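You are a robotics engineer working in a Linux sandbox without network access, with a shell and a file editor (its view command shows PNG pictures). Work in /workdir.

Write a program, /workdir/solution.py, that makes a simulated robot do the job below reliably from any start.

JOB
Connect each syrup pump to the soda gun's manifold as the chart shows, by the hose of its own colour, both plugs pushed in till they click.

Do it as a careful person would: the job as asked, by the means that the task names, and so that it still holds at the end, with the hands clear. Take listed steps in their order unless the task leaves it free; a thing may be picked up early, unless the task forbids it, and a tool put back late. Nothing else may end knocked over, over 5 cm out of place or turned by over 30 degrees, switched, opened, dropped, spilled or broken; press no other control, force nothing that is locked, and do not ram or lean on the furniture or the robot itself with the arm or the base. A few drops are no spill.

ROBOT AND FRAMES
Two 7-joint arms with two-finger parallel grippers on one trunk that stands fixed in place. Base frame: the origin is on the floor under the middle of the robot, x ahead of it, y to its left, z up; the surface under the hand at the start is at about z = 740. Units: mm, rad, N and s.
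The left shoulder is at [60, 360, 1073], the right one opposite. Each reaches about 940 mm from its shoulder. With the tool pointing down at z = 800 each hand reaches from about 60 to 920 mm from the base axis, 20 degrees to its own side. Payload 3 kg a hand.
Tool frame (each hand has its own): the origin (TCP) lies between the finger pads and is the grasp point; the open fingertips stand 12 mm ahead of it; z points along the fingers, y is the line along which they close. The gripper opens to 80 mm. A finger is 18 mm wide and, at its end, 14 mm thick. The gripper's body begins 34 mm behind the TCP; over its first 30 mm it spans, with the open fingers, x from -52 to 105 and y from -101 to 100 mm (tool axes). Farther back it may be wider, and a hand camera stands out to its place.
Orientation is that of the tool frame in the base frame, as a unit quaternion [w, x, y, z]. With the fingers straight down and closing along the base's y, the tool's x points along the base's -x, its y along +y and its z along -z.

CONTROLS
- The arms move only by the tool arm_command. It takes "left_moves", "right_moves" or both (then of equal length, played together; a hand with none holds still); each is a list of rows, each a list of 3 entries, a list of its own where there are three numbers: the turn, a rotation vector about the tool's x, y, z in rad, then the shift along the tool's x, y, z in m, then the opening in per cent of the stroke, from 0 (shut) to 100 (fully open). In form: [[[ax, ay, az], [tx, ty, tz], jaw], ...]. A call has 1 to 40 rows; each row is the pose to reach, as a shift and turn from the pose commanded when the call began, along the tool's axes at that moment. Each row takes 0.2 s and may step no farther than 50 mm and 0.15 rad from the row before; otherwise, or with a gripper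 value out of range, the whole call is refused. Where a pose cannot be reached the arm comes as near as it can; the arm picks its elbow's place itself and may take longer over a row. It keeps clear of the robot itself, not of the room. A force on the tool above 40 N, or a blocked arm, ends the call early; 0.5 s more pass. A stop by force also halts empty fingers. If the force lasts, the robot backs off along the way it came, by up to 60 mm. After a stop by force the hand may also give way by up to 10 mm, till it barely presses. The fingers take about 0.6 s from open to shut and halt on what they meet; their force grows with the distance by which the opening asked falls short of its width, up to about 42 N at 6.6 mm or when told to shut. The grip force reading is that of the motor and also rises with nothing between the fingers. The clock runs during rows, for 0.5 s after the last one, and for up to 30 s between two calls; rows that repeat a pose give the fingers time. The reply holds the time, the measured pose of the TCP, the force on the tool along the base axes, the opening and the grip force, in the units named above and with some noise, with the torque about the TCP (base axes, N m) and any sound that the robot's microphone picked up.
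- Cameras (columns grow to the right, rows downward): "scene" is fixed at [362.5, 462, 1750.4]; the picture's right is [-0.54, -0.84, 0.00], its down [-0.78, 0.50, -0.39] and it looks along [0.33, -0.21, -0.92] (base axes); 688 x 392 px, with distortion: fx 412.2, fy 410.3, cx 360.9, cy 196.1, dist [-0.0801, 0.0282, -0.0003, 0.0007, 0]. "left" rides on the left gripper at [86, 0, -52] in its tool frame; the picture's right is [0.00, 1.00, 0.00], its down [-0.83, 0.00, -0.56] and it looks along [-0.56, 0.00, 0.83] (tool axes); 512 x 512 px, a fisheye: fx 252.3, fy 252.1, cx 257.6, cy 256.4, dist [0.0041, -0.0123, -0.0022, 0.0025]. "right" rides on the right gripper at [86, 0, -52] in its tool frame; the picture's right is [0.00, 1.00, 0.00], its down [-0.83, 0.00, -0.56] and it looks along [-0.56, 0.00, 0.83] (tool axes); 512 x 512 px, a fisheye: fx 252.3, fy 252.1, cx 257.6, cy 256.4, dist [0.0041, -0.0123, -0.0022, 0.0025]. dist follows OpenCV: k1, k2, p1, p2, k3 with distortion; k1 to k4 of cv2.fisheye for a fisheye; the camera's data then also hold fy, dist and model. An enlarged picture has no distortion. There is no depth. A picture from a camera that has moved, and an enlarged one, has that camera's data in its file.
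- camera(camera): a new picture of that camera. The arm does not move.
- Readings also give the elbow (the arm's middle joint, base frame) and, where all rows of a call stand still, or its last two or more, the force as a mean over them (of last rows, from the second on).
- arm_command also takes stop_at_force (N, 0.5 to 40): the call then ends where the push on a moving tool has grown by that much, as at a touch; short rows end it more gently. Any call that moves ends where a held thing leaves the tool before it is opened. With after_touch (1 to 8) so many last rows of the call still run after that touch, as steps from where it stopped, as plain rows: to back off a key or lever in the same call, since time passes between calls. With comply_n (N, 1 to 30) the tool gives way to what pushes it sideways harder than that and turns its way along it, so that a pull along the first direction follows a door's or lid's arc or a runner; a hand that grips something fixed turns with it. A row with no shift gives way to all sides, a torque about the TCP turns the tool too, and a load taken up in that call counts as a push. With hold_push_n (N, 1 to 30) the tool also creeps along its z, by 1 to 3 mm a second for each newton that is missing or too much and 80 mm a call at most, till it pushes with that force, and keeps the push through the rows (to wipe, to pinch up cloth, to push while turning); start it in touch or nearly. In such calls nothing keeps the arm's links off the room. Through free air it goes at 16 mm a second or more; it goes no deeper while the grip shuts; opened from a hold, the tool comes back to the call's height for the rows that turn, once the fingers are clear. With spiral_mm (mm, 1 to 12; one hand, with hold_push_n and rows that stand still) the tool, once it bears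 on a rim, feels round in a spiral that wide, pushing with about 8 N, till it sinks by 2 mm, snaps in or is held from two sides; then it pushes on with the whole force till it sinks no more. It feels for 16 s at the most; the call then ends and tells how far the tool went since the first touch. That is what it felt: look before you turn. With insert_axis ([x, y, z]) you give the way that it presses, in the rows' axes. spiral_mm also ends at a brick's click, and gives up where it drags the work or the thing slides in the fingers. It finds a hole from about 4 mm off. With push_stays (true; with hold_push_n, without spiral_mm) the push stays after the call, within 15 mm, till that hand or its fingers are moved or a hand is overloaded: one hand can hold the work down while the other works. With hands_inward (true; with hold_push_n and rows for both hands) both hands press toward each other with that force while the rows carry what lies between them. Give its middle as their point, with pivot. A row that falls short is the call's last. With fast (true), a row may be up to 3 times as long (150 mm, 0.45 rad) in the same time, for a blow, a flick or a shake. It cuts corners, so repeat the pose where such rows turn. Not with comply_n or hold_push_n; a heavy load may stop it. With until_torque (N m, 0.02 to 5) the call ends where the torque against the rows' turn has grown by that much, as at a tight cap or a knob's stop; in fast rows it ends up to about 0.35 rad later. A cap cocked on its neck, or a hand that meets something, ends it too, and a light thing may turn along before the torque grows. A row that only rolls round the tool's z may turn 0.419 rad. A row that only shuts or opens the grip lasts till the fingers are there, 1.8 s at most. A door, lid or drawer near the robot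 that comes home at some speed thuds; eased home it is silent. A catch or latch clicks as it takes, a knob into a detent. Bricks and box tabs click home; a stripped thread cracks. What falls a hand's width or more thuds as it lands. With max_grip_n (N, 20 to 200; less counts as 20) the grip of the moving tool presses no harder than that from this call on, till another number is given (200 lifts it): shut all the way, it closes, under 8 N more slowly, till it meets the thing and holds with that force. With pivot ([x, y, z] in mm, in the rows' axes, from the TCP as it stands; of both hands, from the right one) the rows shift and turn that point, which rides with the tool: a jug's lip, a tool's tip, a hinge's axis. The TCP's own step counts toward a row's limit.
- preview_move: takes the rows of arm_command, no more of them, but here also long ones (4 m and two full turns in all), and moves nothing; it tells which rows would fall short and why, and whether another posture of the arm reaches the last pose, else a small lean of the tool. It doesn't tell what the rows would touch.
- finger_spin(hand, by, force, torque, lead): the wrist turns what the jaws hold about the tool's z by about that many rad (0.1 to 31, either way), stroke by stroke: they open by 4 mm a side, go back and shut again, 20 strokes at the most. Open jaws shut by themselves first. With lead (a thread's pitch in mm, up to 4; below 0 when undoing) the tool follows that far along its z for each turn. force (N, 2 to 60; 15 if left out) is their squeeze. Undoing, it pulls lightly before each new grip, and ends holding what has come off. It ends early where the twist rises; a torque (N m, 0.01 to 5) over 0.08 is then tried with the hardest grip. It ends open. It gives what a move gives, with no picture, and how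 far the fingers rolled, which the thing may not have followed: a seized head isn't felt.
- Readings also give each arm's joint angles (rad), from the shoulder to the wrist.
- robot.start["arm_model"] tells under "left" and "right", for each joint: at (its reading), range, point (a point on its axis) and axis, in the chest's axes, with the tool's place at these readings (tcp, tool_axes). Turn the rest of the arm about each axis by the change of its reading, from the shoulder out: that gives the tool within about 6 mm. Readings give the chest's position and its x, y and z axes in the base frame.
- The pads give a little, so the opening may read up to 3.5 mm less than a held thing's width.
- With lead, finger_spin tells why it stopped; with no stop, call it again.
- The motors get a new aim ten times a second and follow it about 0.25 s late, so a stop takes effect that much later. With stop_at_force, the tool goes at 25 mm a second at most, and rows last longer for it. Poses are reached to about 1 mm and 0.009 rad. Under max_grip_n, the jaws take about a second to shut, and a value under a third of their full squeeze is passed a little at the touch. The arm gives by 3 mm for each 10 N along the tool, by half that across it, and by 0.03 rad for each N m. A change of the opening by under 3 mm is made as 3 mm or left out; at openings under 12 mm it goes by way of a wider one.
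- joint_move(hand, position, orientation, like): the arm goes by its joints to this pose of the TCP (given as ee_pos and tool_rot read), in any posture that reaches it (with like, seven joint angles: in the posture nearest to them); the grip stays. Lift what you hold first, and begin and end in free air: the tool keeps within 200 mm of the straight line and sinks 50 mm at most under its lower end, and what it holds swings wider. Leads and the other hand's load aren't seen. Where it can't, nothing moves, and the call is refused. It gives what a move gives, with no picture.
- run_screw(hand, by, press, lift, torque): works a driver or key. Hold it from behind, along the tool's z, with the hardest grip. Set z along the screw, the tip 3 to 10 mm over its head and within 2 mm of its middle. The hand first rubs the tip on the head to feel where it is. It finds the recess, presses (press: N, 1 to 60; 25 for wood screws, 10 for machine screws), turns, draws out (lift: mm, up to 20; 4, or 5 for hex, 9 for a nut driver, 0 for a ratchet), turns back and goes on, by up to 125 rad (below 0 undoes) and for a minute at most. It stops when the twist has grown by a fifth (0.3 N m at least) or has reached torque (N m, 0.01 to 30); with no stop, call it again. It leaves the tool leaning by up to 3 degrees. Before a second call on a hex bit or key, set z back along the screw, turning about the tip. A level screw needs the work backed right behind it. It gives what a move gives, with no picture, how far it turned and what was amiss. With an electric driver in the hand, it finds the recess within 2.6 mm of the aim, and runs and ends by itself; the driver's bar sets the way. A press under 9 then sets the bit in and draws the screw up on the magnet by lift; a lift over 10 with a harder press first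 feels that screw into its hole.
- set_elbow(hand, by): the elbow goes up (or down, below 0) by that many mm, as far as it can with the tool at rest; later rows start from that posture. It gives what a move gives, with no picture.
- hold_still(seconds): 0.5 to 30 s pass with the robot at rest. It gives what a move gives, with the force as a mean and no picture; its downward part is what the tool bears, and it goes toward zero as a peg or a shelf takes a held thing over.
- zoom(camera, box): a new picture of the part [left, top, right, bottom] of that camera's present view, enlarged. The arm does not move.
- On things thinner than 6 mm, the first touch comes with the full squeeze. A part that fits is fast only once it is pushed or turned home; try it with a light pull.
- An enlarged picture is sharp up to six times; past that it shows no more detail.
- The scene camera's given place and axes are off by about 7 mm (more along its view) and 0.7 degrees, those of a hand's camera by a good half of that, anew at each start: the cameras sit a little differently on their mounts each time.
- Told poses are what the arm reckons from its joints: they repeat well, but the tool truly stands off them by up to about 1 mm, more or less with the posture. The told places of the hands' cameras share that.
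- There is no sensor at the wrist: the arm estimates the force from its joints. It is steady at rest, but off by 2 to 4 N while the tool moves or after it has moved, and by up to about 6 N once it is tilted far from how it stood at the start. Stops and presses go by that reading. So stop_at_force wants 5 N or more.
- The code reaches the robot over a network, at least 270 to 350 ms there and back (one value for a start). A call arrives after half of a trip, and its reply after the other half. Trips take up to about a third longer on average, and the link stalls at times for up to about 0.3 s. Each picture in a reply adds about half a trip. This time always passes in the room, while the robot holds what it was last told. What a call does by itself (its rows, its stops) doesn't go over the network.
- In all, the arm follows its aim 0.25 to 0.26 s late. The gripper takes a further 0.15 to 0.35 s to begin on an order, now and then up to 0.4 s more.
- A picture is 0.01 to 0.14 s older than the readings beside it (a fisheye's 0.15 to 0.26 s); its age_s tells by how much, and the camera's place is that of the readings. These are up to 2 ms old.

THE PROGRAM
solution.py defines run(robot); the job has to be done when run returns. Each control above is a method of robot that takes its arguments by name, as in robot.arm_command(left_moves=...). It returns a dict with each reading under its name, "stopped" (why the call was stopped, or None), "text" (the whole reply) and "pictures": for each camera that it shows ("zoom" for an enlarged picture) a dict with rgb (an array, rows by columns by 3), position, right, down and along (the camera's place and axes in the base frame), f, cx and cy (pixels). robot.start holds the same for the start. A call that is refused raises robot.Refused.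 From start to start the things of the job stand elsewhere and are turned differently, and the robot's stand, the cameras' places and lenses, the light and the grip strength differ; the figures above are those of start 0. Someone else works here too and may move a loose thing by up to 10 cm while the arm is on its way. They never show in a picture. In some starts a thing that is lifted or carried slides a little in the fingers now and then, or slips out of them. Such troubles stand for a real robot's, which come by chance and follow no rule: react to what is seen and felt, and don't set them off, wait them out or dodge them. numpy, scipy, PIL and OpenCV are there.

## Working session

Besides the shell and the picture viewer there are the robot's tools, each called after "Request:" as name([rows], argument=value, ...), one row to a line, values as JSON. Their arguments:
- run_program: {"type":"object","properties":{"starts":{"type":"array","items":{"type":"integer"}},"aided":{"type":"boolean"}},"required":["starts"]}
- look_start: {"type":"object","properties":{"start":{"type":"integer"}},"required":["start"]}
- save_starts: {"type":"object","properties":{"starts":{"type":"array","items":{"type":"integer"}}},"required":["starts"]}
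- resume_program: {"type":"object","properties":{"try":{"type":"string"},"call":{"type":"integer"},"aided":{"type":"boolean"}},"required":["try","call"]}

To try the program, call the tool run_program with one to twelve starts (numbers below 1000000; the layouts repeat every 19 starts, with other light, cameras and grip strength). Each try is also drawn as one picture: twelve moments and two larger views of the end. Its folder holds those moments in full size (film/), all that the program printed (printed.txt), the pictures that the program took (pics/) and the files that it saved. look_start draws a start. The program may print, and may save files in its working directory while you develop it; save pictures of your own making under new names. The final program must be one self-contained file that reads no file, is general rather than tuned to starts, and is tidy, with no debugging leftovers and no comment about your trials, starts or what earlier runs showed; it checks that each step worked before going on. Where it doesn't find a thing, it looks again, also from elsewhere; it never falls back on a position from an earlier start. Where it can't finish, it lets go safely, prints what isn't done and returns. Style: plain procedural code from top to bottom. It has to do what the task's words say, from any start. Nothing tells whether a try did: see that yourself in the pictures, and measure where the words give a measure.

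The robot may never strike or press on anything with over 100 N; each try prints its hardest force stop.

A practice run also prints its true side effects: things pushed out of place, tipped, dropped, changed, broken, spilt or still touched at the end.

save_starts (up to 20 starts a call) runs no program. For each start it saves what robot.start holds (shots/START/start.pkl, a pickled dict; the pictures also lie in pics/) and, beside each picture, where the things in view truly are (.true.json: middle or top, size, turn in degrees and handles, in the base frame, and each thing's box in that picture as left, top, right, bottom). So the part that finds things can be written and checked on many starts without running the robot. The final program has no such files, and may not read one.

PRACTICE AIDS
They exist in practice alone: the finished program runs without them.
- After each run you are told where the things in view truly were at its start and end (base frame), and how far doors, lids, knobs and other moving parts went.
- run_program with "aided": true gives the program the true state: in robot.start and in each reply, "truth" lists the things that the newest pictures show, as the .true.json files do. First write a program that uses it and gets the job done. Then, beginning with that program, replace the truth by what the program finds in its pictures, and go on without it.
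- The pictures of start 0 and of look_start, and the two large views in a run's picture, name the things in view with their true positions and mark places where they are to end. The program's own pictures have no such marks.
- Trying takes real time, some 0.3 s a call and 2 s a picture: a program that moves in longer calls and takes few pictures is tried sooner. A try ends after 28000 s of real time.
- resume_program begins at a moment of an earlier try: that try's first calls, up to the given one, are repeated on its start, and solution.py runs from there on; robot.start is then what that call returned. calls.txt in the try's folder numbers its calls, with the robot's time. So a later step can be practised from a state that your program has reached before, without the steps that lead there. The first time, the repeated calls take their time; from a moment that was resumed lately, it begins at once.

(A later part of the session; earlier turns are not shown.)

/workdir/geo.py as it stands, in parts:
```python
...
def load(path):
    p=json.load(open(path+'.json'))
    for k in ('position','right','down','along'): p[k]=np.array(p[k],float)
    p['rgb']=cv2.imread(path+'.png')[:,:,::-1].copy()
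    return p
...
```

View /workdir/start0/pics/000_scene.png

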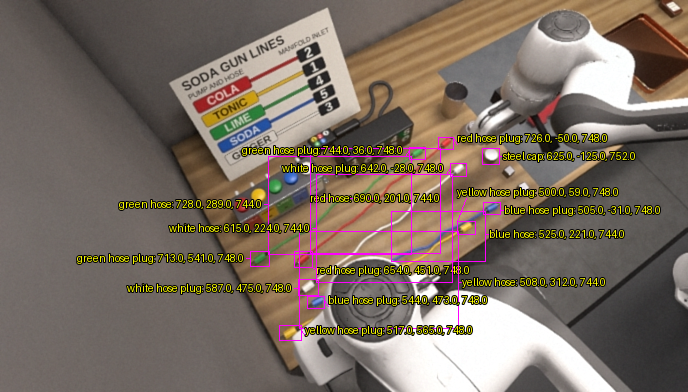

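```bash
cd /workdir; ls runs/009_start3 runs/007_start4 v | head -80; cat mont.py; cat runs/009_start3/log.txt | cut -c1-260 | sed -n 1,45p
```

```text
runs/007_start4:
calls.txt
film
film.png
out.pkl
pics
printed.txt
solution.py

runs/009_start3:
calls.txt
film
film.png
log.txt
out.pkl
pics
printed.txt
solution.py

v:
a.png
b.png
d4a.png
d4b.png
import sys, cv2, numpy as np
def mont(ims, cols, out, labels=None):
    h=max(i.shape[0] for i in ims); w=max(i.shape[1] for i in ims)
    rows=(len(ims)+cols-1)//cols
    M=np.zeros((rows*h,cols*w,3),np.uint8)
    for k,i in enumerate(ims):
        if i.ndim==2: i=np.dstack([i]*3)
        M[k//cols*h:k//cols*h+i.shape[0],k%cols*w:k%cols*w+i.shape[1]]=i
        if labels: cv2.putText(M,str(labels[k]),(k%cols*w+3,k//cols*h+16),0,0.55,(0,255,255),1)
    cv2.imwrite(out,M)
if __name__=='__main__':
    out=sys.argv[1]; cols=int(sys.argv[2]); fs=sys.argv[3:]
    mont([cv2.imread(f) for f in fs],cols,out,[f[-24:] for f in fs])
move [ 400. -420. 1080.] t 2.7 [441.9, 423.4, 1023.0] F [0.2, 0.5, -0.5] o 80.0 0.0 [-0.209, -0.433, 0.044, 2.646, 0.024, 0.929, -0.183] [4.1, 343.9, 1394.1] []
    err [-0.1 -0.5  0.6] [0.23 0.   0.11]
move [ 441.9  423.4 1023. ] t 3.7 [441.9, 423.2, 1023.1] F [0.3, 0.5, -0.5] o 80.0 0.1 [-0.209, -0.433, 0.044, 2.646, 0.024, 0.929, -0.183] [4.1, 343.9, 1394.1] []
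    err [ 0.  -0.2  0.1] [ 0.11 -0.   -0.  ]
like [ 1.37  0.59 -1.51  2.17  0.6   1.21 -0.49]
jmove t 7.4 [560.3, 380.2, 980.2] F [0.7, -0.6, -0.5] o 80.0 0.1 [1.367, 0.593, -1.515, 2.173, 0.604, 1.203, -0.487] [177.2, 200.0, 1332.0] []
move [560.  60. 980.] t 10.6 [558.7, 59.3, 981.3] F [-0.3, -1.6, 0.0] o 80.0 0.1 [1.6, 0.731, -1.3, 1.862, 0.777, 1.349, 0.03] [133.0, 130.0, 1293.9] []
    err [-1.3 -0.7  1.3] [ 0.01 -0.13  0.11]
{'red': [(154, 492, 748, 1), (141, -14, 748, -179)], 'yellow': [(272, 504, 748, 1), (268, -2, 748, -179)], 'green': [(116, 495, 748, 2), (99, -11, 748, -178)], 'blue': [(232, 521, 748, 0), (229, 15, 748, -180)], 'white': [(199, 502, 748, 0), (194, -4, 748, -18
like [ 0.86  0.86 -0.97  1.97  0.52  0.71  1.27]
jmove t 13.9 [665.8, 442.6, 844.5] F [-0.9, -1.0, -0.8] o 80.0 0.0 [0.845, 0.848, -0.956, 1.97, 0.503, 0.702, 1.276] [289.0, 203.9, 1246.0] []
move [666.1 442.  784.9] t 16.0 [666.1, 441.8, 784.9] F [0.8, -1.8, 1.3] o 28.1 0.1 [0.766, 0.942, -0.848, 1.941, 0.564, 0.611, 1.274] [310.1, 205.1, 1215.0] []
    err [-0.  -0.2  0. ] [-0.2  -0.28  0.01]
move [666.1 442.  754.9] t 18.3 [666.9, 442.0, 754.9] F [2.0, -1.7, -1.3] o 28.1 0.0 [0.733, 1.004, -0.805, 1.906, 0.579, 0.583, 1.285] [321.2, 205.1, 1195.1] []
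    err [ 0.8 -0.   0. ] [ 0.46  0.08 -0.09]
nudge t 19.8 [666.8, 442.0, 755.0] F [2.0, -1.7, -1.3] o 15.6 37.9 [0.733, 1.004, -0.803, 1.906, 0.578, 0.583, 1.285] [321.2, 205.1, 1195.1] []
move [737.  370.  796.9] t 25.4 [736.2, 370.1, 796.8] F [-0.3, -1.5, 0.0] o 15.6 38.1 [0.124, 0.712, -0.108, 1.929, 0.354, 0.162, -0.281] [328.2, 336.1, 1258.0] []
    err [-0.8  0.1 -0.1] [-0.27 -0.04  0.19]
move [741.  370.  796.9] t 27.0 [741.3, 370.0, 796.8] F [0.0, -1.3, 0.0] o 15.6 37.7 [0.133, 0.724, -0.119, 1.909, 0.344, 0.171, -0.279] [329.9, 334.0, 1255.1] []
    err [ 0.3  0.  -0.1] [ 0.17 -0.15 -0.32]
nudge t 31.4 [764.9, 369.8, 796.5] F [-1.8, -2.3, 0.6] o 15.6 37.7 [0.141, 0.777, -0.14, 1.801, 0.325, 0.243, -0.25] [338.7, 331.9, 1241.3] ['heard: snap', 'stopped in row 17 (left hand): the force on the tool changed by as much as was asked; the commanded ']
move [764.9 369.8 796.5] t 33.7 [765.7, 369.7, 797.6] F [1.5, -1.5, 0.7] o 23.6 0.0 [0.133, 0.775, -0.129, 1.808, 0.332, 0.218, -0.258] [337.9, 333.9, 1242.1] []
    err [ 0.8 -0.1  1.1] [ 0.04 -0.39 -0.23]
move [684.9 369.8 926.5] t 36.1 [683.8, 370.1, 925.5] F [0.9, -0.4, 0.2] o 80.0 0.0 [0.255, 0.323, -0.257, 2.189, 0.234, 0.297, -0.182] [235.0, 336.0, 1347.1] []
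    err [-1.1  0.3 -1. ] [ 0.07 -0.15  0.25]
like [ 1.37  0.59 -1.51  2.17  0.6   1.21 -0.49]
jmove t 39.3 [559.5, 380.1, 980.2] F [0.3, -1.5, -0.9] o 80.0 0.0 [1.367, 0.593, -1.515, 2.171, 0.602, 1.206, -0.487] [177.0, 200.0, 1333.1] []
move [560.  60. 980.] t 42.4 [560.3, 59.7, 980.4] F [1.6, -0.7, -0.4] o 80.0 0.0 [1.592, 0.737, -1.295, 1.854, 0.775, 1.354, 0.031] [134.0, 130.1, 1291.9] []
    err [ 0.3 -0.3  0.4] [0.25 0.1  0.21]
{'red': [(154, 492, 748, 2), (141, -14, 748, -178)], 'yellow': [(272, 504, 748, 1), (268, -2, 748, -179)], 'green': [(14, 420, 790, -90), (106, 33, 749, -153)], 'blue': [(232, 521, 748, 0), (229, 15, 748, -180)], 'white': [(199, 502, 748, 0), (194, -4, 748, -1
like [ 0.68  0.72 -0.16  1.71  0.61  0.49 -1.03]
jmove t 45.8 [674.7, -14.8, 846.1] F [1.3, -0.8, -0.3] o 80.0 0.0 [0.691, 0.716, -0.166, 1.712, 0.614, 0.487, -1.026] [276.0, 198.9, 1258.0] []
move [674.6 -14.3 785.9] t 48.0 [674.5, -14.1, 785.3] F [1.3, -0.2, -1.3] o 28.3 0.0 [0.639, 0.838, -0.096, 1.663, 0.651, 0.414, -1.087] [297.0, 193.8, 1224.0] []
    err [-0.1  0.2 -0.6] [-0.14  0.21 -0.23]
move [674.6 -14.3 755.9] t 50.1 [674.5, -14.7, 756.0] F [1.8, -0.6, -0.4] o 28.3 0.0 [0.62, 0.902, -0.07, 1.628, 0.658, 0.379, -1.107] [306.9, 191.0, 1204.1] []
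    err [-0.1 -0.4  0.1] [-0.14  0.21 -0.23]
nudge t 51.5 [674.5, -14.7, 756.1] F [1.9, -0.6, -0.4] o 16.7 38.6 [0.62, 0.902, -0.07, 1.628, 0.66, 0.38, -1.105] [306.9, 191.0, 1204.1] []
move [737.   45.  796.9] t 56.2 [736.8, 45.5, 797.4] F [1.5, -0.8, 1.5] o 16.7 38.4 [0.976, 1.011, -0.6, 1.562, 0.661, 0.452, 0.126] [269.0, 135.0, 1183.0] []
    err [-0.2  0.5  0.5] [ 0.25 -0.17 -0.07]
move [741.   45.  796.9] t 58.0 [740.9, 45.2, 797.4] F [1.7, -0.9, 2.0] o 16.7 38.0 [0.965, 1.018, -0.597, 1.543, 0.665, 0.459, 0.133] [271.9, 136.1, 1181.0] []
    err [-0.1  0.2  0.5] [-0.33 -0.17  0.52]
nudge t 62.5 [766.2, 45.1, 796.5] F [1.1, -1.1, 1.3] o 16.7 37.8 [0.906, 1.077, -0.592, 1.412, 0.635, 0.527, 0.152] [287.8, 144.0, 1162.0] ['heard: snap', 'stopped in row 17 (left hand): the force on the tool changed by as much as was asked; the commanded ']
move [766.2  45.1 796.5] t 64.4 [766.6, 44.7, 797.0] F [1.1, -1.6, 1.2] o 23.8 0.0 [0.909, 1.075, -0.592, 1.419, 0.639, 0.51, 0.15] [286.9, 143.0, 1163.1] []
    err [ 0.4 -0.4  0.5] [-0.13 -0.39  0.09]
move [686.2  45.1 926.5] t 66.8 [686.3, 45.0, 926.1] F [0.7, 0.8, 0.4] o 80.0 0.1 [1.204, 0.686, -0.785, 1.829, 0.536, 0.543, 0.185] [202.0, 152.0, 1281.0] []
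```

View /workdir/runs/009_start3/film.png

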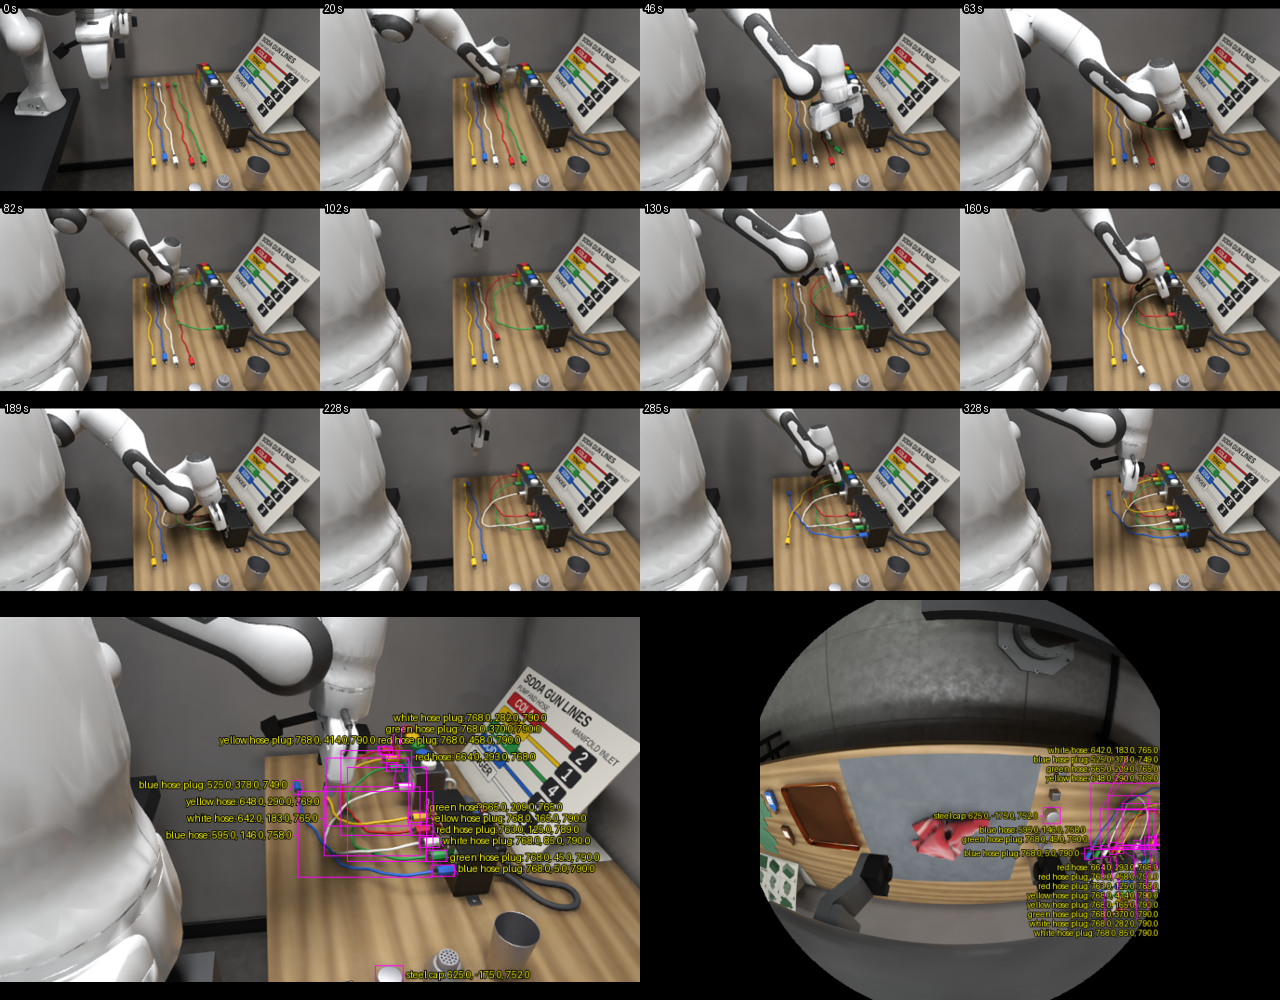

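```bash
cd /workdir; cat t7.py; cat t3.py | head -30; python3 - <<'E'
import pickle
P=pickle.load(open('runs/009_start3/out.pkl','rb'))
print([t for t,_,_ in P])
r=P[2][1]; print(r.keys()); print({k:(v if k!='rgb' else v.shape) for k,v in r['pictures']['left'].items()})
print(P[2][2]['text'])
P=pickle.load(open('runs/007_start4/out.pkl','rb'))
print(type(P),len(P)); print([t[0] for t in P] if isinstance(P,list) else P.keys())
E
```

```text
import pickle,sys,cv2,numpy as np
from mont import mont
P=pickle.load(open(sys.argv[1]+'/out.pkl','rb'))
print([ (i,p[0]) for i,p in enumerate(P)][:30])
ids=eval(sys.argv[2])
mont([P[i][1]['pictures']['left']['rgb'][:,:,::-1].copy() for i in ids],4,'v/a.png',[f'{i} {P[i][0]}' for i in ids])
import pickle,sys,cv2,numpy as np
from mont import mont
from geo import *
OFF={0:(0,0),1:(0,0),2:(-50,-50),3:(0,-50),4:(-100,0),5:(0,0),6:(-100,-50),7:(-50,50),8:(-100,-50),9:(-150,50),10:(-50,-50),11:(-100,0),12:(0,0),13:(0,-50),14:(-100,0),15:(-50,-50),16:(-100,50),17:(-50,0),18:(-50,-50)}
import os
if __name__!="__main__": range=lambda n:[]
ims=[];lab=[]
for s in range(19):
    o=np.array(OFF[s]+(0,))
    org=o+[800,620,745]
    f=f'runs/007_start{s}/out.pkl'
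    if os.path.exists(f):
        out=pickle.load(open(f,'rb'))
        L=out[1][2]['pictures']['left'];R=out[2][2]['pictures']['right']
    else:
        st=pickle.load(open(f'shots/{s}/start.pkl','rb'))['pictures']; L=st['left'];R=st['right']
    for p in (L,R):
        for k in ('position','right','down','along'): p[k]=np.array(p[k],float)
    a=ortho(L,org,[0,-1,0],[-1,0,0],520,250,1.5); b=ortho(R,org,[0,-1,0],[-1,0,0],520,250,1.5)
    a[:,235:]=b[:,235:]
    ims.append(a[:,:,::-1].copy()); lab.append(s)
if ims: mont(ims,4,'v/a.png',lab)
['survey', 'survey', 'hover', 'low', 'grip', 'pre', 'in', 'survey', 'survey', 'hover', 'low', 'grip', 'pre', 'in', 'survey', 'survey', 'hover', 'low', 'grip', 'pre', 'in', 'survey', 'survey', 'hover', 'low', 'grip', 'pre', 'in', 'survey', 'survey', 'hover', 'low', 'grip', 'pre', 'in', 'survey', 'survey', 'hover', 'low', 'grip', 'pre', 'in', 'survey', 'survey', 'hover', 'low', 'grip', 'pre', 'in', 'survey', 'survey', 'hover', 'low', 'grip', 'pre', 'in', 'survey', 'survey', 'hover', 'low', 'grip', 'pre', 'in', 'survey', 'survey', 'hover', 'low', 'grip', 'pre', 'in', 'survey', 'survey']
dict_keys(['stopped', 'text', 'taken', 'truth', 'pictures'])
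{'position': array([669.5, 342.8, 864. ]), 'right': array([-0.9994, -0.034 ,  0.0031]), 'down': array([-0.0174,  0.5852,  0.8108]), 'along': array([-0.0293,  0.8102, -0.5854]), 'f': 252.3, 'cx': 257.6, 'cy': 256.4, 'fy': 252.1, 'dist': array([ 0.0041, -0.0123, -0.0022,  0.0025]), 'model': 'fisheye', 'age_s': 0.229, 'rgb': (512, 512, 3)}
time: 13.9
left_ee_pos: [665.8, 442.6, 844.5]
left_tool_rot: [-0.119, 0.709, -0.684, -0.125]
left_contact_force: [-0.9, -1.0, -0.8]
left_torque: [-0.04, -0.32, -0.19]
left_opening: 80.0
left_finger_force: 0.0
left_joint angles: [0.845, 0.848, -0.956, 1.97, 0.503, 0.702, 1.276]
left_elbow: [289.0, 203.9, 1246.0]
right_ee_pos: [400.3, -419.9, 1080.5]
right_tool_rot: [0.0, 0.0, 1.0, 0.0]
right_contact_force: [-0.3, 0.5, 0.0]
right_torque: [-0.2, -0.09, 0.17]
right_opening: 80.0
right_finger_force: 0.0
right_joint angles: [0.211, -0.691, -0.347, 2.649, -0.239, 1.164, 0.035]
right_elbow: [-71.9, -416.9, 1365.9]
chest position: [0.1, -0.0, 1072.9]
chest axes: [[1.0, 0.0001, 0.0], [-0.0001, 1.0, 0.0], [0.0, 0.0, 1.0]]
<class 'list'> 16
['start', 'survey', 'survey', 'chart', 'chart', 'chartz', 'c1', 'c1', 'c2', 'c2', 'c3', 'c3', 'c4', 'c4', 'c5', 'c5']
```

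```bash
cd /workdir; python3 t3.py; python3 -c "
import cv2; print(cv2.imread('v/a.png').shape)"
```

```text
(1250, 2080, 3)
```

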